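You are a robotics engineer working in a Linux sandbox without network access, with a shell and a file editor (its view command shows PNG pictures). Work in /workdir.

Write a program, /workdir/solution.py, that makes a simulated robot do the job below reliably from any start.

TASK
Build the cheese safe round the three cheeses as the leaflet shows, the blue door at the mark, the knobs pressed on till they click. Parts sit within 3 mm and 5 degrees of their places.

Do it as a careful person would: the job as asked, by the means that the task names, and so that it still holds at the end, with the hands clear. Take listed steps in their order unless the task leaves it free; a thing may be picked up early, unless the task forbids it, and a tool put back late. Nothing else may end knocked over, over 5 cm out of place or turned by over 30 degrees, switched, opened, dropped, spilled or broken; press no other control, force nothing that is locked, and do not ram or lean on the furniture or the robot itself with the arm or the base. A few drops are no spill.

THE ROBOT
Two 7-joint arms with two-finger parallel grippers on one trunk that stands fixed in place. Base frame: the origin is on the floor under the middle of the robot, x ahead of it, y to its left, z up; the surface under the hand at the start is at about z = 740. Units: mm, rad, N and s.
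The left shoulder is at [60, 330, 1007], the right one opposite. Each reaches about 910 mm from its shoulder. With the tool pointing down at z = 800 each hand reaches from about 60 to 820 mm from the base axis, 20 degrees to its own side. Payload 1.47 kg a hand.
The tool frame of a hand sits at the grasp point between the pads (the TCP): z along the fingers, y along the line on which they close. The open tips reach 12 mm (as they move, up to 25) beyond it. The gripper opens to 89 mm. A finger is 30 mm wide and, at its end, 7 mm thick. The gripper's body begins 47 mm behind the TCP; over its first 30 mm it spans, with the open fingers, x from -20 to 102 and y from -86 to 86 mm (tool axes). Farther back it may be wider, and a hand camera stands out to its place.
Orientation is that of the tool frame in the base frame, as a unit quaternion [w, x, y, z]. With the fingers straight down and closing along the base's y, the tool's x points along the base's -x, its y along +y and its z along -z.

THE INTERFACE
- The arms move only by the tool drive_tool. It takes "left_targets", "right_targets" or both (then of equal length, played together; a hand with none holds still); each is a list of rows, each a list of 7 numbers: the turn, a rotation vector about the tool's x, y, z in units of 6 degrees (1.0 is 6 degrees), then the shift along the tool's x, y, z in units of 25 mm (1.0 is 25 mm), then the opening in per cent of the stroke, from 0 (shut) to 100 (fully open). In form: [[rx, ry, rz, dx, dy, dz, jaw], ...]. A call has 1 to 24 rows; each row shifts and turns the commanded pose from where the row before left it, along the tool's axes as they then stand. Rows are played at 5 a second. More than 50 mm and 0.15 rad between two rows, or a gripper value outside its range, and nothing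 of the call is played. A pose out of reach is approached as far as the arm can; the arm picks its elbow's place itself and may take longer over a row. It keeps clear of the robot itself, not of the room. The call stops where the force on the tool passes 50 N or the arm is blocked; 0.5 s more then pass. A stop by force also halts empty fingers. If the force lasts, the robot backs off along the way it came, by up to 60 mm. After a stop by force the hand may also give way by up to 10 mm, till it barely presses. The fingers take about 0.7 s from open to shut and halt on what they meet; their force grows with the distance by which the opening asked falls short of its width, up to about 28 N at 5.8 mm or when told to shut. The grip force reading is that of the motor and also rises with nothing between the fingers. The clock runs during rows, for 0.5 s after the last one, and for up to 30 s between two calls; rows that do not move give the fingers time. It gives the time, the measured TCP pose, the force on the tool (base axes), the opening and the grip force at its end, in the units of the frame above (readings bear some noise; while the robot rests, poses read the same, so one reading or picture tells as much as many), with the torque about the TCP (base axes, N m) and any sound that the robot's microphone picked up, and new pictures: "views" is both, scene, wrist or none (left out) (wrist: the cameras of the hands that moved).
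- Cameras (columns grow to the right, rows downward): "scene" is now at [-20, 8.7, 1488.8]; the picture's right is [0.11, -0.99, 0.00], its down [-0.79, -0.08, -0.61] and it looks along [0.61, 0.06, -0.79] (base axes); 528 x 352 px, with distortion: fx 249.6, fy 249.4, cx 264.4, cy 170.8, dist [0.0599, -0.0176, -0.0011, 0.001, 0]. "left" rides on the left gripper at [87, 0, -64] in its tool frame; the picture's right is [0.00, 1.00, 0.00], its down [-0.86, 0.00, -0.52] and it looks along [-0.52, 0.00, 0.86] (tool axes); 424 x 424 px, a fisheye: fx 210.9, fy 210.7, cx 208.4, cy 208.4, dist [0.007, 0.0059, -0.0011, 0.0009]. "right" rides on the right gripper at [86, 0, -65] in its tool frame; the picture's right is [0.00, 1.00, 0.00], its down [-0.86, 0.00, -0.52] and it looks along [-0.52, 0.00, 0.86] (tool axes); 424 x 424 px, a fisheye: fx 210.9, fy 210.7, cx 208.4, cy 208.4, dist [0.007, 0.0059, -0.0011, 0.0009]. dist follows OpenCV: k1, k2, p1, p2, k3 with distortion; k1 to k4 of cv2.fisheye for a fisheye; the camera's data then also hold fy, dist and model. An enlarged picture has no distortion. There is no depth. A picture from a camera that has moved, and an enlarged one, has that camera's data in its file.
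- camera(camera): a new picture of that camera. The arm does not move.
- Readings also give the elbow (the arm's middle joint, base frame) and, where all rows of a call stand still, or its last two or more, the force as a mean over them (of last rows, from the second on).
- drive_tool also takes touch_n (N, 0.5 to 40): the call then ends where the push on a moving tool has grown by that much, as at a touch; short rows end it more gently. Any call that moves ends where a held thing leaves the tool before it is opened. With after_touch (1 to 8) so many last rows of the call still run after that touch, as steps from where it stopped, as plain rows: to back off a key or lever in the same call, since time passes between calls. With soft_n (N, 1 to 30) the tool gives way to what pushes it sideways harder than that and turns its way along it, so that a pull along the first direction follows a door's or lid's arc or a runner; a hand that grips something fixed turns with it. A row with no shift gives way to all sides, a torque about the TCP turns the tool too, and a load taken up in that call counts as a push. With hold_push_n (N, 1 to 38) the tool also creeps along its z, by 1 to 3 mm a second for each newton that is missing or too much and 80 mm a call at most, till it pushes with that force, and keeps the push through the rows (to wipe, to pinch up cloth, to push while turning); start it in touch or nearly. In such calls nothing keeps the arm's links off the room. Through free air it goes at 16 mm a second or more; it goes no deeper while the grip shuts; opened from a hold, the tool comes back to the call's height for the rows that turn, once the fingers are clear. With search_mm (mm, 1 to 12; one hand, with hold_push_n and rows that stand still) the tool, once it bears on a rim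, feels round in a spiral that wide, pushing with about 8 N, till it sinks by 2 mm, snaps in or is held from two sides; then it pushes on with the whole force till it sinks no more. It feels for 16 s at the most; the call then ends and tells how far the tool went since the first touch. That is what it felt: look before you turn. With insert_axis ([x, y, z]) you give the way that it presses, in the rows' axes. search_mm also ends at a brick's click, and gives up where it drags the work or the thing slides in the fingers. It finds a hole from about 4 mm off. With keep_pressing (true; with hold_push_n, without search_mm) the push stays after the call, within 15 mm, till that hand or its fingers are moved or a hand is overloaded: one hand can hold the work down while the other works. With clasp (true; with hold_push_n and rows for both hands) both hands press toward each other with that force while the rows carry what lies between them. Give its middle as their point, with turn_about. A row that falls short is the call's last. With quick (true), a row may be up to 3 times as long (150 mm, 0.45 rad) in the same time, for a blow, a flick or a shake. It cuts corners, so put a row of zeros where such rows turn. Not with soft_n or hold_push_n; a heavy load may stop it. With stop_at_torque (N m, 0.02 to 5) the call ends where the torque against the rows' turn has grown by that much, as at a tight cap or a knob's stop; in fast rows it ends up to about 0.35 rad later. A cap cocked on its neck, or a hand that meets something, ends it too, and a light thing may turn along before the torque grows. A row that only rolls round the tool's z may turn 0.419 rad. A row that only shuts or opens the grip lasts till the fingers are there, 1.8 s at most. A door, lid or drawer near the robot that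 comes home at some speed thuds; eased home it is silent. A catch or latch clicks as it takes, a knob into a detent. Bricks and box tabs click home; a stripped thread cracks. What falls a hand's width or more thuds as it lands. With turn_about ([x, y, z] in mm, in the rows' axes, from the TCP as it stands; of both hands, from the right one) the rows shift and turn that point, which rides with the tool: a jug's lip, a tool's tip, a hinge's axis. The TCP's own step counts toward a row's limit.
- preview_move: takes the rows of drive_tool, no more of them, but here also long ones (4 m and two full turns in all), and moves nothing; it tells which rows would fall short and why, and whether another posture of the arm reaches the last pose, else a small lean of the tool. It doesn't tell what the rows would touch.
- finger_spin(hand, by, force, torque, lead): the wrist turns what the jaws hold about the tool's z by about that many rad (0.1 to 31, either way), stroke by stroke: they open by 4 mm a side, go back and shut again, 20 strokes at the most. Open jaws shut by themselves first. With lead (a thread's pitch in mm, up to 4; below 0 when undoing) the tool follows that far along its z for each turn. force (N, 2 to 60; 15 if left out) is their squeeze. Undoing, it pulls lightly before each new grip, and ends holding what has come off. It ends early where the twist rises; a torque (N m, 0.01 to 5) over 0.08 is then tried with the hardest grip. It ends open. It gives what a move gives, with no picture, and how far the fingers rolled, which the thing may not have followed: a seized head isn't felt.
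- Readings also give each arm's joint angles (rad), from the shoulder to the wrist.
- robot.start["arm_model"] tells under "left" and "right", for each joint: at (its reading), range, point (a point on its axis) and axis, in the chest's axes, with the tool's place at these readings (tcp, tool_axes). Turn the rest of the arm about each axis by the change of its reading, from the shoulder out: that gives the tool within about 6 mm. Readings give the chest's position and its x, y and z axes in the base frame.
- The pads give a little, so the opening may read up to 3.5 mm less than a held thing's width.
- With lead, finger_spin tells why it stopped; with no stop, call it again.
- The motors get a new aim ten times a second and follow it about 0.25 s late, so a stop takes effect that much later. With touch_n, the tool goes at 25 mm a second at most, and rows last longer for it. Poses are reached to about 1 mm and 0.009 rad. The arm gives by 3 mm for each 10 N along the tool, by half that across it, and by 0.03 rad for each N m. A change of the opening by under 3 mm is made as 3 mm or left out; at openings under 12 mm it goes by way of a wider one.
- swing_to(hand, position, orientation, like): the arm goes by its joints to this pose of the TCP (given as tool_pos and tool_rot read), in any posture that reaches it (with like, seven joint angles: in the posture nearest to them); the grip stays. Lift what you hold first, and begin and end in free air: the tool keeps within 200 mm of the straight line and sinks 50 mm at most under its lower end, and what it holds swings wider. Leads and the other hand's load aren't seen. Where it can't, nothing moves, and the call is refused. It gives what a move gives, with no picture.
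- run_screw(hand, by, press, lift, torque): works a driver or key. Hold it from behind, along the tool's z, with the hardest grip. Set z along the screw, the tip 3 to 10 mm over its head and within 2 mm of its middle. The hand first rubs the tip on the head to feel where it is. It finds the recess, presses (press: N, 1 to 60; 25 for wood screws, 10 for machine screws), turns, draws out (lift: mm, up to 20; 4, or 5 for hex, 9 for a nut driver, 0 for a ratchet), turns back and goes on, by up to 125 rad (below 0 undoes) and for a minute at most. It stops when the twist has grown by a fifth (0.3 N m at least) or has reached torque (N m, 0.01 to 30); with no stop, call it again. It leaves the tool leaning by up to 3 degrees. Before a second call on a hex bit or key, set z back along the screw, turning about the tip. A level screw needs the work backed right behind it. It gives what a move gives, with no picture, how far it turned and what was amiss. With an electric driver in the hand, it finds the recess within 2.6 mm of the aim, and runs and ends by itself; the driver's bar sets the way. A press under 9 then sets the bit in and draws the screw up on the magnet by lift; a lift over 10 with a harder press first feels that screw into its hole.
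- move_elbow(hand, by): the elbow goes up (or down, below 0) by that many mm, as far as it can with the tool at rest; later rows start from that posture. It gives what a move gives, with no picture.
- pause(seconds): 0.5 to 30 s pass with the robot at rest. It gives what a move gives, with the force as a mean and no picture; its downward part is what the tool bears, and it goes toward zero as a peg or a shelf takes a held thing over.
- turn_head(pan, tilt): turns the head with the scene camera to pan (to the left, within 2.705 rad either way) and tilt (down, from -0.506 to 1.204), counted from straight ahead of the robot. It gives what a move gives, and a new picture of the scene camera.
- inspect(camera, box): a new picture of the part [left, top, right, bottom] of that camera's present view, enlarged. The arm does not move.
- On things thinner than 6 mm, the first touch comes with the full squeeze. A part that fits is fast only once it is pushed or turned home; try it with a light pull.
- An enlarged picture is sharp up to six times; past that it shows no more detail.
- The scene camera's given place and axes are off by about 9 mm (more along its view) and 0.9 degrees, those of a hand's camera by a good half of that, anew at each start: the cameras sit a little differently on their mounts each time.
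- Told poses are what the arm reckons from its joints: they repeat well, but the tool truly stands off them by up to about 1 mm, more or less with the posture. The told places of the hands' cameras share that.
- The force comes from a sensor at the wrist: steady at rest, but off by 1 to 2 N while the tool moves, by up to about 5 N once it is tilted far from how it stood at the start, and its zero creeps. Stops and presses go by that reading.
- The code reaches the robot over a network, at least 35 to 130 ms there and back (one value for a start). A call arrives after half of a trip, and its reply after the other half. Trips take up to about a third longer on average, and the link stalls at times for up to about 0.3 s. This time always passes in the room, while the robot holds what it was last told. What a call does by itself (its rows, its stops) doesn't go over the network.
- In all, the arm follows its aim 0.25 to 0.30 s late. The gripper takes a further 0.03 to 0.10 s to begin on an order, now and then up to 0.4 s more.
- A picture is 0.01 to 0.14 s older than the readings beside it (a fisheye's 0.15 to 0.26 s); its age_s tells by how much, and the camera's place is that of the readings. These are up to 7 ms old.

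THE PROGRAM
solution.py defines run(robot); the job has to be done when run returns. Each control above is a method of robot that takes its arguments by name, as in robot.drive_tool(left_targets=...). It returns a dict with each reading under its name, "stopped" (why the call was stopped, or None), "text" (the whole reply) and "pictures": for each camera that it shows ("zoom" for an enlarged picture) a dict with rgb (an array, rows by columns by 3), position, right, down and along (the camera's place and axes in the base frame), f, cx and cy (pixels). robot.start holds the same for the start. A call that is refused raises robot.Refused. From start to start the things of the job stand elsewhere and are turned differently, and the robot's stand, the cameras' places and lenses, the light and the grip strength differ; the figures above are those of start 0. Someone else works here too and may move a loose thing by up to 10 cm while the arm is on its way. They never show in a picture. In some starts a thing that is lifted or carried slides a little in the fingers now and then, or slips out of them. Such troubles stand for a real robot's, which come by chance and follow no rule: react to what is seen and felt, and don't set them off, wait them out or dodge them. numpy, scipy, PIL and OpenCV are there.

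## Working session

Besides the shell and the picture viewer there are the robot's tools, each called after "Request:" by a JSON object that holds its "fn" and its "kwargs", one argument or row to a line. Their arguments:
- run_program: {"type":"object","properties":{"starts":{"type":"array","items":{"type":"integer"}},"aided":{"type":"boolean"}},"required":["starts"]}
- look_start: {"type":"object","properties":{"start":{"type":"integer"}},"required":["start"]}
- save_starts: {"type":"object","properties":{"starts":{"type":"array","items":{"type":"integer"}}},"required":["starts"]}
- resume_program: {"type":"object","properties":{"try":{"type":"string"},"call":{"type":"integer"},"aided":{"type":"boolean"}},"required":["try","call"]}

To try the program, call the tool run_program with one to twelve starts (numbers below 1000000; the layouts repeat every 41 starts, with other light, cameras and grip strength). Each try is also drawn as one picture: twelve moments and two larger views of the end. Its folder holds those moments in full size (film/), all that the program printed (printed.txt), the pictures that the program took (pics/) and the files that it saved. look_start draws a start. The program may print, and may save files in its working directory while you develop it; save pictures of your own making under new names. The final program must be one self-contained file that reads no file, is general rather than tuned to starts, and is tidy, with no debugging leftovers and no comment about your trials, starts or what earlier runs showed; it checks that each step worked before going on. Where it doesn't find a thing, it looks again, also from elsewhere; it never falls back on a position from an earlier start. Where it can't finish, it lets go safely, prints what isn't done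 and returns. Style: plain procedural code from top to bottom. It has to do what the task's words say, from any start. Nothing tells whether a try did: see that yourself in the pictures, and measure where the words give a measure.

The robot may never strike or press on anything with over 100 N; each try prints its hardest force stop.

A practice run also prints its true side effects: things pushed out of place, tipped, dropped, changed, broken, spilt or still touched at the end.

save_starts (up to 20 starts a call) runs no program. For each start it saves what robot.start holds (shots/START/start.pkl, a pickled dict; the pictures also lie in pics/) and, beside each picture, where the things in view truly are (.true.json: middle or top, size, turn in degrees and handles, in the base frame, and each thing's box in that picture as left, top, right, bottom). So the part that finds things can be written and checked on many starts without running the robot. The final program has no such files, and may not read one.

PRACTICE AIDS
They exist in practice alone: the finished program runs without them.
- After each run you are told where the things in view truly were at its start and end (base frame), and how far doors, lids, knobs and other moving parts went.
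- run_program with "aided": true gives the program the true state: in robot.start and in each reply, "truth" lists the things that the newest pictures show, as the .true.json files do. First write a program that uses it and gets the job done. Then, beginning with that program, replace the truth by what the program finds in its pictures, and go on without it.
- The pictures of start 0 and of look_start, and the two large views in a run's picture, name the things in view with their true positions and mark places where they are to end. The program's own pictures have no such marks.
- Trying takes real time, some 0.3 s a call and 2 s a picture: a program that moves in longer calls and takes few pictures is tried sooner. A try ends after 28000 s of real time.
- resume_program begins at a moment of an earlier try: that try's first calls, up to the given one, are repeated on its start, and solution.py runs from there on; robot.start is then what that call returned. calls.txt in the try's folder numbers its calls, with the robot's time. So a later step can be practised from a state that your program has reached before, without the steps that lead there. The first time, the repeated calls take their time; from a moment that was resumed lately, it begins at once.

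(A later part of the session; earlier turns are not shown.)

```bash
cd /workdir && cat src/c_vision.py src/d_motion.py
```

```text
# ---------------------------------------------------------------- seeing

def picture(raw, camera):
    told = np.eye(4)
    told[:3] = np.array([raw["right"], raw["down"], raw["along"], raw["position"]], float).T
    told[:3, :3] = Rotation.from_matrix(told[:3, :3]).as_matrix()
    hidden_by = []
    if camera in SHOULDER:
        hidden_by = [(tool(camera), solid + [[-0.5], [0.5]]) for solid in hand_solids(opening(camera))]
    soft = cv2.GaussianBlur(np.asarray(raw["rgb"], np.float32), (0, 0), 0.7)
    return dict(raw, camera=camera, told=told, soft=soft, hidden_by=hidden_by)


def eye_of(pic):
    return pic["told"] @ twist(mount[pic["camera"]])


def project(lens, eye, points):
    local = apply(inv(eye), points)
    k = lens.get("dist")
    if lens.get("model") == "fisheye":
        radius = np.hypot(local[..., 0], local[..., 1]) + 1e-9
        angle = np.arctan2(radius, local[..., 2])
        flat = local[..., :2] * (angle * np.polyval([k[3], k[2], k[1], k[0], 1], angle ** 2) / radius)[..., None]
    else:
        flat = local[..., :2] / np.maximum(local[..., 2:], 1e-3)
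        if k is not None:
            square = np.minimum((flat ** 2).sum(-1, keepdims=True), 3.0)
            flat = flat * np.polyval([k[4], k[1], k[0], 1], square)
    return flat * [lens["f"], lens.get("fy", lens["f"])] + [lens["cx"] - 0.5, lens["cy"] - 0.5]


def in_picture(pic, pixels, border=2):
    rows, columns = pic["soft"].shape[:2]
    return ((pixels > border) & (pixels < [columns - 1 - border, rows - 1 - border])).all(-1)


def sample(image, pixels):
    pixels = pixels.astype(np.float32)
    return cv2.remap(image, pixels[..., 0], pixels[..., 1], cv2.INTER_LINEAR, borderMode=cv2.BORDER_REPLICATE)


def hidden(points, eye, solids):
    """Which points lie behind one of the solids."""
    result = np.zeros(len(points), bool)
    for pose, solid in solids:
        back = inv(pose)
        start = apply(back, points)
        way = apply(back, eye[:3, 3]) - start + 1e-9
        low, high = (solid[0] + 0.1 - start) / way, (solid[1] - 0.1 - start) / way
        result |= np.maximum(np.minimum(low, high).max(1), 0) < np.minimum(np.maximum(low, high).min(1), 1)
    return result


def colours(pic):
    """Maps from 0 to 1 of the kit's colours, judged against the green of the table."""
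    if "colours" not in pic:
        tone = np.log(pic["soft"] + 8.0)
        green = (tone[..., 1] - tone[..., 0] > 0.13) & (tone[..., 1] - tone[..., 2] > 0.1) & (tone[..., 1] > 3.8)
        if green.mean() > 0.02:
            link["green", pic["camera"]] = np.median(tone[green], 0)
        tone = tone - link.get(("green", pic["camera"]), np.log([98.0, 133.0, 100.0]))
        red, blue, light = tone[..., 0] - tone[..., 1], tone[..., 2] - tone[..., 1], tone[..., 1]
        warm = ramp(red, 0.2, 0.34) * ramp(red - blue, 0.25, 0.4)
        wood = warm * ramp(light, -0.25, -0.05) * ramp(red, 0.8, 0.65)
        maps = {"green": ramp(red, 0.25, 0.12) * ramp(blue, 0.3, 0.18) * ramp(light, -1.1, -0.8),
                "warm": warm, "wood": wood, "dark": (warm - wood) * ramp(red, 0.4, 0.55),
                "yellow": warm * ramp(blue, -0.12, -0.22) * ramp(light, -0.5, -0.3) * ramp(red, 0.7, 0.6),
                "blue": ramp(blue - red, 0.25, 0.45) * ramp(blue, 0.25, 0.4),
                "white": ramp(red, 0.12, 0.22) * ramp(blue, 0.08, 0.18) * ramp(light, 0.0, 0.2)}
        pic["colours"] = {name: image.astype(np.float32) for name, image in maps.items()}
    return pic["colours"]


def plan_view(pics, colour, xs, ys, z):
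    """One colour as seen on a level plane; later pictures cover earlier ones."""
    points = np.stack(np.meshgrid(xs, ys, [z], indexing="ij"), -1)[:, :, 0]
    layer = np.zeros(points.shape[:2], np.float32)
    for pic in pics:
        pixels = project(pic, eye_of(pic), points)
        layer = np.where(in_picture(pic, pixels), sample(colours(pic)[colour], pixels), layer)
    return layer


def spot(pics, patches, area, yaws=(0.0,), count=1, gap=3.0, z=TABLE):
    """The best places (score, pose) within an area for a pattern of coloured patches."""
    pad = int(max(np.abs(points[:, :2]).sum(1).max() for _, _, points in patches) / gap) + 2
    xs, ys = (np.arange(low - pad * gap, high + (pad + 1) * gap, gap) for low, high in (area[:2], area[2:]))
    rows, columns = len(xs) - 2 * pad, len(ys) - 2 * pad
    layers = {key: plan_view(pics, key[0], xs, ys, z + key[1])
              for key in {(colour, height) for colour, _, points in patches for height in points[:, 2]}}
    best, best_yaw = np.full((rows, columns), -9.0), np.zeros((rows, columns))
    for yaw in yaws:
        score = np.zeros((rows, columns), np.float32)
        for colour, weight, points in patches:
            cells = np.rint(apply(frame(yaw=yaw), points)[:, :2] / gap).astype(int) + pad
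            for (i, j), height in zip(cells, points[:, 2]):
                score += layers[colour, height][i:i + rows, j:j + columns] * np.float32(weight / len(points))
        score = cv2.GaussianBlur(score, (0, 0), 0.7)
        best_yaw[score > best] = yaw
        best = np.maximum(best, score)
    best /= sum(weight for _, weight, _ in patches if weight > 0)
    size = 1.5 * min(np.linalg.norm(points[:, :2], axis=1).max() for _, _, points in patches) + 8
    found = []
    for _ in range(count):
        i, j = np.unravel_index(best.argmax(), best.shape)
        found.append((float(best[i, j]), frame(xs[i + pad], ys[j + pad], z, best_yaw[i, j])))
        best[np.hypot(*np.ogrid[-i:rows - i, -j:columns - j]) * gap < size] = -9.0
    return found


def outline(pic, kind, pose, edges, others):
    """Visible points along the edges of a shape, in its own axes, each with its edge's direction."""
    if edges is not None:
        return points_along(pic, pose, edges, others + [(pose, solid) for solid in SOLIDS[kind]])
    rim = np.vstack([circle(0, 0, radius, z, 48) for radius, z in ROUND[kind]])
    rim = rim[cv2.convexHull(project(pic, eye_of(pic), apply(pose, rim)).astype(np.float32), returnPoints=False)[:, 0]]
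    return points_along(pic, pose, list(zip(rim, np.roll(rim, 1, 0))), others)


def points_along(pic, pose, edges, solids):
    eye, edges = eye_of(pic), np.array(edges, float)
    lengths = np.linalg.norm(edges[:, 1] - edges[:, 0], axis=1)
    counts = np.clip(lengths / 1.2, 1, 10 + lengths / 8).astype(int)
    which = np.repeat(np.arange(len(edges)), counts)
    share = np.concatenate([(np.arange(count) + 1.0) / (count + 1) for count in counts])
    way = (edges[:, 1] - edges[:, 0])[which]
    points = edges[which, 0] + share[:, None] * way
    world = apply(pose, points)
    seen = in_picture(pic, project(pic, eye, world), 4) & ~hidden(world, eye, solids + pic["hidden_by"])
    return points[seen], (way / lengths[which, None])[seen]


def edge_profiles(pic, pose, points, ways, reach, lit=False):
    """Pixels and normals of edge points, and the contrast at each half pixel along the normals.
    With `lit`, an edge counts in full only if its left side is the lighter one."""
    eye = eye_of(pic)
    pixels = project(pic, eye, apply(pose, points))
    along = project(pic, eye, apply(pose, points + 0.1 * ways)) - pixels
    along /= np.linalg.norm(along, axis=1, keepdims=True) + 1e-12
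    normals = along[:, ::-1] * [1, -1]
    line = pixels[:, None] + np.arange(-2 * reach - 1, 2 * reach + 2)[None, :, None] * normals[:, None] / 2
    tone = sum(sample(pic["soft"], line + side * along[:, None]) for side in (-1.5, 0, 1.5)) / 360
    step = tone[:, 2:] - tone[:, :-2]
    return pixels, normals, np.linalg.norm(step, axis=2) * np.where(lit & (step[..., 0] < 0), 0.03, 1.0)


def sensitivity(pic, pose, points, normals):
    """How far each edge point moves across its edge, in pixels, per mm or degree of the shape."""
    eye = eye_of(pic)
    pixels = project(pic, eye, apply(pose, points))
    return np.stack([((project(pic, eye, apply(pose @ twist(step), points)) - pixels) * normals).sum(1) / 0.01
                     for step in 0.01 * np.eye(6)], 1)


def edge_matches(pic, pose, points, ways, reach, lit):
    """Edge points with the pixel and normal of the edge found next to each."""
    pixels, normals, contrast = edge_profiles(pic, pose, points, ways, reach, lit)
    peak = (contrast[:, 1:-1] >= contrast[:, :-2]) & (contrast[:, 1:-1] > contrast[:, 2:])
    nearness = np.exp(-(np.arange(1 - 2 * reach, 2 * reach) / (1.5 * reach)) ** 2)
    strength = contrast[:, 1:-1] * peak
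    index, rows = (np.sqrt(strength) * nearness).argmax(1), np.arange(len(points))
    before, middle, after = (contrast[rows, index + shift] for shift in range(3))
    offset = (index + 1 - 2 * reach + 0.5 * (before - after) / np.minimum(before - 2 * middle + after, -1e-6)) / 2
    good = strength[rows, index] > 0.025
    return points[good], (pixels + offset[:, None] * normals)[good], normals[good]


def fit(pics, kind, pose, span, slack=None, edges=None, others=(), pivot=np.eye(4)):
    """Lay a shape's edges on the pictures. It is searched within `span` (a twist about `pivot`), then eased
    in within `slack`. Gives the pose and the share of its visible edges that was found."""
    lit = edges is None and kind in LIT
    edges = EDGES.get(kind) if edges is None else edges
    span = np.array(span, float)
    free = np.flatnonzero(span)
    slack = span if slack is None else np.array(slack, float)

    def views(at):
        shapes = [(pic, *outline(pic, kind, at @ inv(pivot), edges, list(others))) for pic in pics]
        return [(pic, apply(inv(pivot), points), ways @ pivot[:3, :3]) for pic, points, ways in shapes if len(points)]

    pose = pose @ pivot
    for scale, steps in ((1.0, 21), (0.2, 11)):
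        tries = np.zeros((steps ** len(free), 6))
        tries[:, free] = list(itertools.product(*[np.linspace(-scale, scale, steps) * span[i] for i in free]))
        score, toll = np.zeros(len(tries)), 0.015 * ((tries[:, free] / span[free]) ** 2).sum(1)
        for pic, points, ways in views(pose):
            moves = sensitivity(pic, pose, points, edge_profiles(pic, pose, points, ways, 1)[1])
            far = np.abs(moves) @ span * scale
            reach = int(min(far.max(), 150)) + 3
            contrast = edge_profiles(pic, pose, points, ways, reach, lit)[2]
            width = max(0.7, np.median(far) / (steps - 1))
            contrast = cv2.dilate(contrast / (contrast + 0.1), np.ones((1, 2 * int(width) + 1), np.uint8))
            contrast = cv2.GaussianBlur(contrast, (0, 0), width, sigmaY=0.01)
            for row, move in zip(contrast, moves):
                score += row[np.clip(np.rint(2 * (tries @ move + reach)).astype(int), 0, len(row) - 1)] - toll
        pose = pose @ twist(tries[score.argmax()])
    start, share = pose, 0.0
    for reach in (4, 3, 2, 2):
        rows, misses, total = [np.zeros((0, 6))], [np.zeros(0)], 0
        for pic, points, ways in views(pose):
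            total += len(points)
            points, pixels, normals = edge_matches(pic, pose, points, ways, reach, lit)
            rows.append(sensitivity(pic, pose, points, normals))
            misses.append(((pixels - project(pic, eye_of(pic), apply(pose, points))) * normals).sum(1))
        rows, misses = np.vstack(rows) * slack, np.concatenate(misses)
        if len(misses) < 12:
            return pose @ inv(pivot), 0.0
        moved, step = untwist(inv(start) @ pose) / np.maximum(slack, 1e-3) * (slack > 0), np.zeros(6)
        for _ in range(6):
            weights = 1 / (1 + ((misses - rows @ step) / (0.2 * reach)) ** 2) ** 2
            step = np.linalg.solve((rows.T * weights) @ rows + np.eye(6), (rows.T * weights) @ misses - moved)
        pose = pose @ twist(step * slack)
        share = np.count_nonzero(np.abs(misses - rows @ step) < 1.0) / total
    return pose @ inv(pivot), share




def turned_by_grooves(pic, pose):
    """A post's pose, turned by quarters so that its grooves lie where the picture shows them.
    A groove on the far side shows less plainly than one that faces the camera."""
    turns, grooved = [pose @ frame(yaw=turn) for turn in (0, 90, 180, 270)], []
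    for turn in turns:
        points, ways = points_along(pic, turn, GROOVE, [])
        contrast = edge_profiles(pic, turn, points, ways, 2, True)[2].max(1) if len(points) else np.zeros(1)
        facing = np.cos(np.arctan2(*apply(inv(turn), eye_of(pic)[:3, 3])[1::-1]))
        grooved.append(np.mean(contrast / (contrast + 0.1)) - 0.12 * facing)
    return turns[np.argmax(grooved + np.roll(grooved, -1))]


# ---------------------------------------------------------------- moving

def call(command, **arguments):
    reply = getattr(link["robot"], command)(**arguments)
    link["now"].update(reply)
    link["heard"] += " ".join(line for line in reply["text"].splitlines() if line.startswith("heard"))
    return reply


def tool(hand):
    pose = frame(*link["now"][hand + "_tool_pos"])
    pose[:3, :3] = Rotation.from_quat(np.roll(link["now"][hand + "_tool_rot"], -1)).as_matrix()
    return pose


def opening(hand):
    return link["now"][hand + "_gripper_width"]


def force(hand):
    return np.array(link["now"][hand + "_contact_force"], float)


def wrist_of(hand, pose):
    return pose[..., :3, 3] - HAND_LENGTH * pose[..., :3, 2] - SHOULDER[hand]


def heading(hand, pose):
    wrist = wrist_of(hand, pose)
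    return np.degrees(np.arctan2(wrist[..., 1], wrist[..., 0]))


def wrist_turn(hand, pose):
    return wrap(yaw_of(pose) - heading(hand, pose))


def spare_reach(hand, pose):
    wrist = wrist_of(hand, pose)
    along = (wrist * pose[..., :3, 2]).sum(-1)
    return UPPER_ARM + FOREARM - np.hypot(along, np.sqrt((wrist ** 2).sum(-1) - along ** 2) - WRIST_OFFSET)


def within_reach(hand, pose, spare=6.0):
    """The pose, drawn level toward the shoulder as far as the arm needs."""
    inward = frame(yaw=heading(hand, pose))[:3, 0]
    for _ in range(8):
        pose = frame(*inward * min(spare_reach(hand, pose) - spare, 0.0)) @ pose
    return pose


def swing(hand, pose):
    """Go by the joints to a pose, in the plain posture with the elbow up."""
    wrist, side = wrist_of(hand, pose), np.sign(SHOULDER[hand][1])
    out = np.hypot(*wrist[:2]) - WRIST_OFFSET
    span, lean = np.hypot(out, wrist[2]), np.arctan2(out, wrist[2])
    upper = lean - np.arccos((UPPER_ARM ** 2 + span ** 2 - FOREARM ** 2) / (2 * UPPER_ARM * span)) - 0.177
    fore = lean + np.arccos((FOREARM ** 2 + span ** 2 - UPPER_ARM ** 2) / (2 * FOREARM * span)) + 0.223
    like = [-side * np.radians(heading(hand, pose)), upper, 0.0, fore - upper, 0.0, np.pi - fore,
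            side * np.radians(wrist_turn(hand, pose))]
    call("swing_to", hand=hand, position=pose[:3, 3].tolist(), like=[float(angle) for angle in like],
         orientation=np.roll(Rotation.from_matrix(pose[:3, :3]).as_quat(), 1).tolist())


def drive(hand, poses, pace=40.0, **options):
    """Take the tool from where it stands through the poses, `pace` mm a row. Tells why it stopped, if it did."""
    rows, here = [], tool(hand)
    for pose in poses:
        whole = untwist(inv(here) @ pose)
        count = int(max(np.linalg.norm(whole[:3]) / pace, np.linalg.norm(whole[3:]) / min(8.4, pace / 2))) + 1
        marks = [between(here, pose, index / count) for index in range(count + 1)]
        for before, after in zip(marks, marks[1:]):
            step = untwist(inv(before) @ after)
            rows.append(np.r_[step[3:] / 6, step[:3] / 25, np.clip(100 * jaw[hand] / STROKE, 0, 100)].tolist())
        here = pose
    for first in range(0, len(rows), 24):
        stopped = call("drive_tool", **{hand + "_targets": rows[first:first + 24]}, **options)["stopped"]
        if stopped:
            return stopped
    return None


def rise(hand, height, pace=20.0, **options):
    return drive(hand, [raised(tool(hand), height)], pace, **options)


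def set_jaw(hand, width):
    jaw[hand] = width
    drive(hand, [tool(hand)])


def hand_points(width):
    return skin(hand_solids(width) + CAMERA_SOLIDS, 14.0)


def body_of(hand):
    """Points on the hand and on what it holds, in the tool's axes."""
    if hand not in load:
        return np.vstack([hand_points(opening(hand)), hand_points(jaw[hand])])
    name, held = load[hand]
    return np.vstack([hand_points(opening(hand)), apply(held, skin(SOLIDS[kind_of(name)], 12.0))])


def room_for(body, pose, solids):
    """How far points that ride with the tool stay from the solids and from all below them, up to 60 mm."""
    points = apply(pose, body)
    tops = [apply(place, solid)[:, 2].max() for place, solid in solids]
    points = points[points[:, 2] < max(tops, default=0.0) + 60]
    near = [(place, solid - box(0, 0, 0, 0, 400, 0)) for place, solid in solids
            if apart(place, pose) < 240 + np.abs(solid[:, :2]).max(0).sum()]
    return float(np.min(distance_to(points, near), initial=60.0))


def column(hand, pose, height):
    """Poses from one straight up to a height, bent toward the shoulder where the arm ends."""
    spare = min(6.0, spare_reach(hand, pose))
    return [within_reach(hand, raised(pose, up), spare)
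            for up in np.linspace(0, height - pose[2, 3], int((height - pose[2, 3]) / 38) + 2)]


def crossing(hand, start, end):
    """Poses between two, turning the way that the wrist allows."""
    turn = wrist_turn(hand, end) - wrist_turn(hand, start) + heading(hand, end) - heading(hand, start)
    count = int(max(np.linalg.norm(end[:3, 3] - start[:3, 3]) / 38, abs(turn) / 7.5)) + 1
    unturned = end.copy()
    unturned[:3, :3] = frame(yaw=-turn)[:3, :3] @ end[:3, :3]
    poses = [between(start, unturned, index / count) for index in range(count + 1)]
    for index, pose in enumerate(poses):
        pose[:3, :3] = frame(yaw=turn * index / count)[:3, :3] @ pose[:3, :3]
    return [within_reach(hand, pose, min(6.0, spare_reach(hand, start), spare_reach(hand, end))) for pose in poses]


def travel(hand, goal):
    """Go to a pose by the lowest way that is clear of everything."""
    start, body, solids = tool(hand), body_of(hand), all_but()
    at_ends = min(room_for(body, start, solids), room_for(body, goal, solids))
    ways = []
    for height in max(start[2, 3], goal[2, 3]) + np.array([0, 20, 45, 75, 110, 150, 200, 260, 320]):
        up, down = column(hand, start, height), column(hand, goal, height)[::-1]
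        across = crossing(hand, up[-1], down[0])
        short = len(across) <= 3 and height == max(start[2, 3], goal[2, 3])
        spare = min(min(room_for(body, pose, solids) for pose in across) - (min(at_ends - 1, 20) if short else 20),
                    min(room_for(body, pose, solids) for pose in up + down) - min(at_ends - 1, 8))
        ways.append((spare, up + across + down))
        if spare >= 0 or height > 1150:
            break
    spare, poses = max(ways, key=lambda way: way[0])
    if spare < -6:
        raise Trouble("no clear way for the %s hand" % hand)
    poses = [pose for before, pose in zip([start] + poses, poses) if not np.allclose(before, pose, atol=1e-3)]
    if drive(hand, poses) or np.linalg.norm(tool(hand)[:3, 3] - goal[:3, 3]) > 8:
        raise Trouble("the %s hand was stopped on its way" % hand)


def park_pose(hand):
    side = np.sign(SHOULDER[hand][1])
    return grip(300, 500 * side, 1100, 90 * side)
```

```bash
cd /workdir && cat src/e_find.py src/f_plan.py
```

```text
# ---------------------------------------------------------------- finding things

def zoom(camera, eye, points):
    """An enlarged picture of the part of a camera's view that shows the points."""
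    lens = link["lens", camera]
    size = np.array(lens["soft"].shape[1::-1], float)
    local = apply(inv(eye), points)
    flat = np.clip(local[:, :2] / np.maximum(local[:, 2:], 1.0), -1.3, 1.3)
    half = size * max(np.max(np.ptp(flat, axis=0) / size) / 2, (0.33 if camera in SHOULDER else 0.15) / size[1])
    window = (flat.min(0) + flat.max(0)) / 2 + half * np.array([[-1, -1], [1, -1], [1, 1], [-1, 1]])
    pixels = np.clip(project(lens, np.eye(4), np.c_[window, np.ones(4)]), 0, size)
    left, top = np.maximum(pixels[0], [pixels[3, 0], pixels[1, 1]])
    right, bottom = np.minimum(pixels[2], [pixels[1, 0], pixels[3, 1]])
    if min(right - left, bottom - top) < 20:
        return picture(call("camera", camera=camera)["pictures"][camera], camera)
    return picture(call("inspect", camera=camera, box=[left, top, right, bottom])["pictures"]["zoom"], camera)


def look(hand, points=None):
    """A picture from a hand at rest: the whole view, or enlarged round the points."""
    call("pause", seconds=0.5)
    if points is None:
        return picture(call("camera", camera=hand)["pictures"][hand], hand)
    return zoom(hand, tool(hand) @ link["holder", hand] @ twist(mount[hand]), points)


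def overview():
    """Pictures of the table from the head."""
    whole = picture(call("turn_head", pan=0.0, tilt=0.85)["pictures"]["scene"], "scene")
    tiles = [lattice(xs, ys, [TABLE, TABLE + 60]) for xs in ((260, 610), (590, 980))
             for ys in ((-650, -210), (-230, 210), (190, 630))]
    return [whole] + [zoom("scene", eye_of(whole), tile) for tile in tiles]


def riders(name):
    return [other for other in things if seat.get(other) == name]


def relocate(name, pose):
    """Note a thing's new place; what stands in it goes along."""
    for other in riders(name):
        things[other] = pose @ inv(things[name]) @ things[other]
    things[name] = pose


def pattern(name):
    """The coloured patches of a thing together with all that stands in it."""
    others = riders(name)
    return PATCHES[kind_of(name)] + [
        (colour, 2 * weight / max(len(others), 4), np.round(apply(inv(things[name]) @ things[other], points)))
        for other in others for colour, weight, points in PATCHES[kind_of(other)] if weight > 0]


def loose(names):
    return [name for name in names if name in things and name not in seat]


def survey(pics, afresh=False):
    """Find what stands on the table in pictures from the head. Gives the names of what was not found."""
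    if afresh:
        xs, ys = np.arange(150.0, 700.0, 2.0), np.arange(-300.0, 301.0, 20.0)
        green = cv2.erode(plan_view(pics, "green", xs, ys, TABLE - 35), np.ones((7, 1), np.uint8)) > 0.7
        link["edge"] = theilslopes(xs[green.argmax(0)] - 6, ys, method="joint")[:2]
        things.update({name: frame(z=TABLE, yaw=-90) for name in list(LEAST_SCORE) + CHEESES + KNOBS})
        for rack, names, places in (("post rack", POSTS, POSTS_IN_RACK), ("panel rack", PANELS + ["door"], PANELS_IN_RACK)):
            for name, place in zip(names, places):
                things[name], seat[name] = things[rack] @ place, rack
    missing = []
    for name in loose(LEAST_SCORE):
        sweep = 44 if name == "leaflet" or not afresh else 90 if name == "post rack" else 180
        (score, pose), = spot(pics, pattern(name), TOP, yaw_of(things[name]) + np.arange(-sweep, sweep, 3))
        if score < LEAST_SCORE[name]:
            missing.append(name)
        elif afresh or apart(pose, things[name]) > 12:
            relocate(name, pose)
    for names in (loose(CHEESES), loose(KNOBS)):
        found = spot(pics, pattern(names[0]), TOP, count=len(names) + 4) if names else []
        found = [pose for score, pose in found if score > 0.66
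                 and distance_to(raised(pose, 5)[:3, 3], solids_of(loose(LEAST_SCORE))) > 0][:len(names)]
        while names and found:
            name, index = min(itertools.product(names, range(len(found))),
                              key=lambda pair: apart(things[pair[0]], found[pair[1]]))
            things[name] = found.pop(index)
            names.remove(name)
        missing += names
    return missing


def on_table(points):
    """How far points lie behind the table's front edge."""
    return points[..., 0] - np.polyval(link["edge"], points[..., 1])


def adjust(camera, pics, poses, spread, base_known):
    """Find the error of a camera's place, and with it the base's place, from the base's edges in its pictures.
    `spread` is what the camera's shift, its turn and the arm's own error in each view may amount to."""
    scale = np.r_[np.repeat(spread[:2], 3), np.full(3, 0.01 if base_known else 1e3), np.full(3 * len(pics), spread[2])]
    matches = [edge_matches(pic, pose, *outline(pic, "base", pose, EDGES["base"], []), 2, True)
               for pic, pose in zip(pics, poses)]

    def misses(values):
        base = things["base"] @ frame(values[6], values[7], 0, values[8])
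        eyes = [frame(*error) @ pic["told"] @ twist(values[:6]) for pic, error in zip(pics, values[9:].reshape(-1, 3))]
        pixels = np.concatenate([((project(pic, eye, apply(base, points)) - found) * normals).sum(1)
                                 for pic, eye, (points, found, normals) in zip(pics, eyes, matches)])
        return np.r_[pixels / (1 + (pixels / 0.5) ** 2) ** 0.25, values / scale]

    solved = least_squares(misses, np.r_[mount[camera], np.zeros(len(scale) - 6)], x_scale="jac")
    mount[camera] = solved.x[:6]
    relocate("base", things["base"] @ frame(solved.x[6], solved.x[7], 0, solved.x[8]))
    return max(np.median(np.abs(solved.fun)) / 0.6, np.abs(solved.x[9:]).max() / 2.5) < 1


def corners_of(solids, margin):
    return np.vstack([apply(pose, lattice(*(solid + [[-margin], [margin]]).T)) for pose, solid in solids])


def carried():
    return [(tool(hand) @ held, solid) for hand, (name, held) in load.items() for solid in SOLIDS[kind_of(name)]]


def calibrate(hand):
    """Look at the base from four sides to learn how the hand's camera sits."""
    pics, poses = [], []
    for turn, aside in ((-85, 0), (-25, 70), (25, -70), (85, 0)):
        facing = heading(hand, grip(*things["base"][:3, 3]))
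        view = frame(*things["base"][:2, 3], 0, facing) @ grip(-10, aside, TABLE + 245, turn)
        travel(hand, within_reach(hand, view, 15))
        pic = look(hand, corners_of(solids_of(["base"]), 20))
        x, y = things["base"][:2, 3]
        (_, pose), = spot([pic], PATCHES["base"], (x - 130, x + 130, y - 130, y + 130), TURNS)
        pose, share = fit([pic], "base", pose, [7, 7, 0, 0, 0, 4], [9, 9, 9, 1, 1, 4], others=all_but("base"))
        if share < 0.5:
            raise Trouble("the %s camera does not see the base" % hand)
        relocate("base", upright(pose, TABLE))
        pics.append(pic)
        poses.append(pose)
    if not adjust(hand, pics, poses, (5.0, 0.35, 0.5), False):
        mount[hand] = np.zeros(6)
        raise Trouble("the views of the base do not agree")


def register_head(pics):
    """Learn how the head's camera sits from the base, whose place is known."""
    (_, pose), = spot(pics, PATCHES["base"], TOP, TURNS)
    tiles = [pic for pic in pics[1:] if len(outline(pic, "base", pose, EDGES["base"], [])[0]) > 40]
    pose, _ = fit(tiles, "base", pose, [7, 7, 0, 0, 0, 4], [9, 9, 9, 0.5, 0.5, 4])
    adjust("scene", tiles, [pose] * len(tiles), (8.0, 0.6, 0.01), True)


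def recognise(pic, name):
    """Measure a thing close to where it is thought to be. Gives its pose, or None."""
    kind, pose, others = kind_of(name), things[name], all_but(name) + carried()
    if kind in ROUND:
        x, y, z = pose[:3, 3]
        (score, pose), = spot([pic], PATCHES[kind], (x - 15, x + 15, y - 15, y + 15), gap=1.5, z=z)
        pose, share = fit([pic], kind, pose, [4, 4, 0, 0, 0, 0], others=others)
        return pose if score > 0.5 and share > 0.6 else None
    if seat.get(name) == "base" and kind in HELD_EDGES:
        pose, share = fit([pic], kind, pose, [3, 3, 0, 0, 0, 3], edges=HELD_EDGES[kind], others=others)
        return pose if share > 0.55 else None
    span = [1, 7, 0, 0, 0, 2] if seat.get(name) == "panel rack" else [12, 12, 0, 0, 0, 5]
    pose, share = fit([pic], kind, pose, span, others=others)
    if share < 0.55:
        return None
    return turned_by_grooves(pic, pose) if kind == "post" else pose


def locate(hand, name, pic=None):
    """Look at a thing from the hand. Tells whether it is where it was thought to be; if not, notes where it went."""
    points = corners_of(solids_of([name]), 18)
    points[:, 2] = np.maximum(points[:, 2], points[:, 2].max() - 60)
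    pic, before = pic or look(hand, points), things[name]
    if seat.get(name) == "panel rack" and not locate(hand, "panel rack", pic):
        return False
    pose = recognise(pic, name)
    if pose is not None:
        near = apart(pose, before) < 18 and abs(wrap(yaw_of(pose) - yaw_of(before))) < 20
        if name == "roof" and name in seat:
            relocate("base", pose @ inv(things[name]) @ things["base"])
        relocate(name, pose)
        return near or kind_of(name) in ROUND
    holder = seat.get(name, name)
    x, y = things[holder][:2, 3]
    kin = [other for other in things if other != holder and kind_of(other) == kind_of(holder)]
    yaws = [0.0] if kind_of(holder) in ROUND else yaw_of(things[holder]) + np.arange(-45, 45, 3)
    for score, pose in spot([look(hand)], pattern(holder), (x - 135, x + 135, y - 135, y + 135), yaws, len(kin) + 1):
        if (score > LEAST_SCORE.get(holder, 0.66) and apart(pose, things[holder]) > 6
                and all(apart(pose, things[other]) > 15 for other in kin)):
            relocate(holder, pose)
            return False
    raise Trouble("the %s is not where it was" % kind_of(name))


def measure_load(hand, pic):
    """See how the held thing lies in the fingers now."""
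    name, held = load[hand]
    kind, pose, tips = kind_of(name), tool(hand) @ held, kind_of(name) not in ROUND
    for span, slack in (([0] * 6, [0, 1, 0, 0.5, 0, 0.7]), ([6, 0, 7, 0, 5 * tips, 0], [2, 1, 1.5, 0.5, 2 * tips, 0.7])):
        pose, share = fit([pic], kind, pose, span, slack, HELD_EDGES.get(kind), pivot=inv(held))
    if share < 0.4:
        raise Trouble("the %s is not seen in the fingers" % kind)
    load[hand] = name, inv(tool(hand)) @ pose


def wake(robot):
    link.update(robot=robot, now=dict(robot.start), heard="")
    for camera, raw in robot.start["pictures"].items():
        link["lens", camera], mount[camera] = picture(raw, camera), np.zeros(6)
    for hand in SHOULDER:
        link["holder", hand], jaw[hand] = inv(tool(hand)) @ link["lens", hand]["told"], STROKE
        swing(hand, park_pose(hand))


# ---------------------------------------------------------------- planning

def pinch(low, width, yaw=0.0, tilt=0.0, x=0.0, y=0.0):
    """Tool pose that holds a thing of some width with the lowest corner of the fingers at the height `low`."""
    lean = np.radians(tilt)
    return grip(x, y, low + 15 * abs(np.sin(lean)) + 8 * np.cos(lean), yaw, tilt) @ frame(z=8 - finger_reach(width))


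# For each kind: its width in the jaws, their opening round it, how far the empty hand stays above its grip,
# how far it is lifted to come free, and how high it is held over its place.
HANDLING = {"cheese": (50, 68, 48, 25, 80), "post": (24, 42, 72, 30, 46), "panel": (6, 28, 40, 32, 160),
            "roof": (14, 40, 40, 20, 32), "knob": (19, 42, 40, 20, 40), "door": (2 * HALF_BLOCK, 70, 36, 32, 168)}
SAME_TURNS = {"cheese": range(0, 360, 15), "knob": range(0, 360, 15), "panel": (0, 180), "door": (0, 180),
              "post": (0,), "roof": (0,)}
GRIPS = {
    "cheese": [(abs(tilt) / 8, pinch(9, 50, 0, tilt)) for tilt in (0, 12, -12, 24)],
    "post": [(abs(tilt) / 6, pinch(POST_TOP - 39, 24, yaw, tilt)) for yaw in (0, 90, 180, 270) for tilt in (0, 12, -12)],
    "panel": [(abs(tilt) / 5 + x / 15, pinch(PANEL_TOP - 20, 6, 0, tilt, x))
              for tilt, x in ((0, 0), (7, 0), (-7, 0), (-14, 10), (-14, 30), (-21, 35))],
    "roof": [(abs(tilt) / 6, pinch(ROOF_TOP + 3.5, 14, yaw, tilt)) for yaw in (0, 180) for tilt in (0, 10, -10, 20)],
    "knob": [(abs(tilt) / 6, pinch(3.5, 19, 0, tilt)) for tilt in (0, 12, -12, 24, -24, 36)],
    "door": [(abs(tilt) / 8, pinch(DOOR_FRAME + 3, 2 * HALF_BLOCK, 90, tilt)) for tilt in (0, 8, 16, 24, -8, -16)],
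}

# The base is slid by two of its rings, or by one ring and the rim: (cost, width, tool pose).
SLIDING_GRIPS = [
    (cost + abs(tilt) / 2, width, pinch(BASE_TOP + 0.8, width, yaw + flip, tilt, x, y))
    for cost, width, x, y, yaw in ((0, 28, 0, -31.5, 90), (0, 28, 18.2, 0, 30), (0, 28, -18.2, 0, 150),
                                   (1, 51, 0, 79.5, 0), (1, 46, 81.9, -31.5, 90), (1, 46, -81.9, -31.5, 90),
                                   (1, 51, 36.4, -79.5, 0), (1, 51, -36.4, -79.5, 0))
    for flip in (0, 180) for tilt in (0,)]

PLACES = {
    "cheese": [frame(x, y, BASE_TOP) for x, y in RINGS],
    "post": [frame(x, y, BASE_TOP, yaw) for x, y, yaw in CORNERS],
    "panel": [frame(80, 0, BASE_TOP, 90), frame(0, 80, BASE_TOP), frame(-80, 0, BASE_TOP, 90)],
    "roof": [frame(z=BASE_TOP + POST_TOP)],
    "knob": [frame(1.05 * x, 1.05 * y, BASE_TOP + POST_TOP + ROOF_TOP) for x, y, _ in CORNERS],
    "door": [frame(0, -80, BASE_TOP)],
}
HANDS = {"cheese": ("right", "left"), "post": ("left",), "panel": ("left",), "roof": ("right",),
         "knob": ("right", "left"), "door": ("left",)}
BARRED = 100.0


def strain(hand, poses):
    """How ill tool poses suit an arm: near 0 if they are easy, BARRED if they cannot be taken."""
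    spare, turn = spare_reach(hand, poses), np.abs(wrist_turn(hand, poses))
    return 3 * ramp(spare, 35, 5) + (turn / 140) ** 2 + BARRED * ((spare < 5) | (turn > 145))


def best_pose(hand, poses, lift, width, solids):
    """The cheapest (cost, pose) of some tool poses, from each of which the hand has to rise by `lift`."""
    body, best = hand_points(width), (BARRED, poses[0])
    costs = [strain(hand, raised(pose, lift)) + abs(wrap(yaw_of(pose) - yaw_of(tool(hand)))) / 200 for pose in poses]
    for index in np.argsort(costs):
        if costs[index] < best[0]:
            room = room_for(body, poses[index], solids)
            best = min(best, (costs[index] + 4 * ramp(room, 16, 2) + BARRED * (room < 2), poses[index]),
                       key=lambda option: option[0])
    return best


def best_hold(hand, kind, pose, grasp, lift, solids):
    """The cheapest (cost, tool pose) that holds a thing of some kind standing at `pose` by a given grasp."""
    return best_pose(hand, [pose @ frame(yaw=turn) @ grasp for turn in SAME_TURNS[kind]], lift, HANDLING[kind][1], solids)


def choose_grasp(names, goal, hands):
    """The cheapest (cost, hand, name, tool pose) to take one of some like things and set it at the goal."""
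    kind = kind_of(names[0])
    _, _, above, free, over = HANDLING[kind]
    best = (BARRED, None, None, None)
    for hand, (cost, grasp) in itertools.product(hands, GRIPS[kind]):
        cost += 2.0 * (hand != link.get("at work", hand))
        if cost < best[0] and goal is not None:
            cost += best_hold(hand, kind, goal, grasp, over, all_but(*names))[0]
        for name in names:
            if cost < best[0]:
                more, pose = best_hold(hand, kind, things[name], grasp, max(above, free), all_but(name))
                best = min(best, (cost + more + apart(pose, tool(hand)) / 300, hand, name, pose), key=lambda option: option[0])
    return best


def slide_path(site, rim, solids):
    """The (room, poses) of the roomiest of a few ways for the base to a site."""
    base, shares = things["base"], np.linspace(0, 1, 13)
    (x, y, _), turn = base[:3, 3], wrap(yaw_of(site) - yaw_of(base))
    best = (-np.inf, [base])
    for sideways, turning in itertools.product((1, 0.6, 1.7), (1, 0.4, 2.5)):
        path = [frame(x + (site[0, 3] - x) * share, y + (site[1, 3] - y) * share ** sideways, TABLE,
                      yaw_of(base) + turn * share ** turning) for share in shares]
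        rooms = distance_to(np.array([apply(pose, rim) for pose in path]), solids).min(1)
        room = 20.0 if rooms.min() > rooms[0] - 1 else min(rooms.min(), 20.0)
        best = max(best, (room, path), key=lambda option: option[0])
        if room > min(19, rooms[-1] - 1):
            break
    return best


def in_the_way(path):
    """The cheeses and knobs that the base would run into, and the knobs that would end too close to it."""
    swept = [(pose, SOLIDS["base"][0]) for pose in path]
    gap = {name: distance_to(raised(things[name], 15)[:3, 3], swept[1:]) for name in loose(CHEESES + KNOBS)}
    return [name for name in gap if (len(path) > 1 and gap[name] < (36 if name in CHEESES else 20))
            or (name in KNOBS and distance_to(raised(things[name], 15)[:3, 3], swept[-1:]) < 85)]


def sliding_grip(path):
    """The cheapest (cost, hand, width, grasp) by which a hand can slide the base along a path."""
    solids = all_but("base", *CHEESES, *KNOBS)
    options = sorted(((cost + strain(hand, np.array(path) @ grasp).max() + 2.0 * (hand == "left"), hand, width, grasp)
                      for hand in SHOULDER for cost, width, grasp in SLIDING_GRIPS
                      if np.abs(np.diff(wrist_turn(hand, np.array(path) @ grasp))).max() < 90),
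                     key=lambda option: option[0])
    for cost, hand, width, grasp in options:
        body = hand_points(width + 20)
        if cost < BARRED and all(room_for(body, pose @ grasp, solids) > 10 for pose in path[::2]):
            return cost, hand, width, grasp
    return BARRED, None, None, None


def site_strain(sites):
    """How hard it would be to build on the base at each of some poses."""
    total = 0.0
    for kind in ("post", "panel", "roof", "knob", "door"):
        for place in PLACES[kind]:
            over = sites @ raised(place, HANDLING[kind][4])
            total += (0.3 if kind in ("post", "knob") else 1.0) * np.min(
                [cost + strain(hand, over @ (frame(yaw=turn) @ grasp))
                 for hand in HANDS[kind] for turn in SAME_TURNS[kind][::3 if kind == "knob" else 1]
                 for cost, grasp in GRIPS[kind] if (cost, kind) != (0, "door")], axis=0)
    return total


def choose_site():
    """Where to build: the path of the base to a place that both hands reach well, as short as may be."""
    base, fixed = things["base"], solids_of(["post rack", "panel rack", "roof", "leaflet"])
    rim = skin([box(-105, 105, -105, 105, 5, 5)], 21.0)
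    rim = rim[np.abs(rim).max(1) == 105]
    spots = lattice(np.arange(420, 660, 10), np.arange(-180, 180, 10), [0])
    yaws = [yaw_of(base)] + [yaw for yaw in range(-180, 180, 15) if abs(wrap(yaw - yaw_of(base))) < 120]
    sites = np.tile(np.array([frame(z=TABLE, yaw=yaw) for yaw in yaws]), (len(spots), 1, 1, 1))
    sites[..., :2, 3] = spots[:, None, :2]
    sites = np.concatenate([[base], sites.reshape(-1, 4, 4)])
    outlines = rim @ sites[:, :3, :3].transpose(0, 2, 1) + sites[:, None, :3, 3]
    room, inside = distance_to(outlines, fixed).min(1), on_table(outlines).min(1)
    usable = (room > 8) & (inside > -10)
    usable[0] = True
    sites, room, inside = sites[usable], room[usable], inside[usable]
    costs = (site_strain(sites) + 4 * ramp(room, 35, 8) + 5 * ramp(inside, 20, -10)
             + np.linalg.norm(sites[:, :2, 3] - base[:2, 3], axis=1) / 100 + np.abs(wrap(yaw_of(sites) - yaw_of(base))) / 40)
    stuck = {name for name in loose(CHEESES + KNOBS) if choose_grasp([name], None, ("right",))[1] is None}
    best = (np.inf, [base])
    for index in np.argsort(costs)[:600]:
        if costs[index] >= best[0]:
            break
        room, path = slide_path(sites[index], rim, fixed) if index else (20.0, [base])
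        blockers = in_the_way(path)
        cost = costs[index] + 6 * ramp(room, 18, 2) + 0.8 * len(blockers) + 20 * len(stuck.intersection(blockers))
        if cost < best[0] and room > 1:
            best = min(best, (cost + (2 + 0.3 * sliding_grip(path)[0] if index else 0), path), key=lambda option: option[0])
    return best[1]


def free_place(name, path):
    """The nearest good place on the table for a cheese or knob, off the path of the base."""
    points = lattice(np.arange(300, 720, 12), np.arange(-560, 120, 12), [TABLE + 5])
    room = np.min([distance_to(points, all_but(name, *CHEESES, *KNOBS)) - 20, on_table(points),
                   distance_to(points, solids_of([other for other in CHEESES + KNOBS if other != name])),
                   distance_to(points, [(pose, SOLIDS["base"][0]) for pose in path]) - 30], axis=0)
    far = np.linalg.norm(points[:, :2] - SHOULDER["right"][:2], axis=1)
    cost = np.linalg.norm(points[:, :2] - things[name][:2, 3], axis=1) + 20 * np.maximum(60 - room, 0) + 5 * np.maximum(far - 620, 0)
    return frame(*points[cost.argmin(), :2], TABLE)
```

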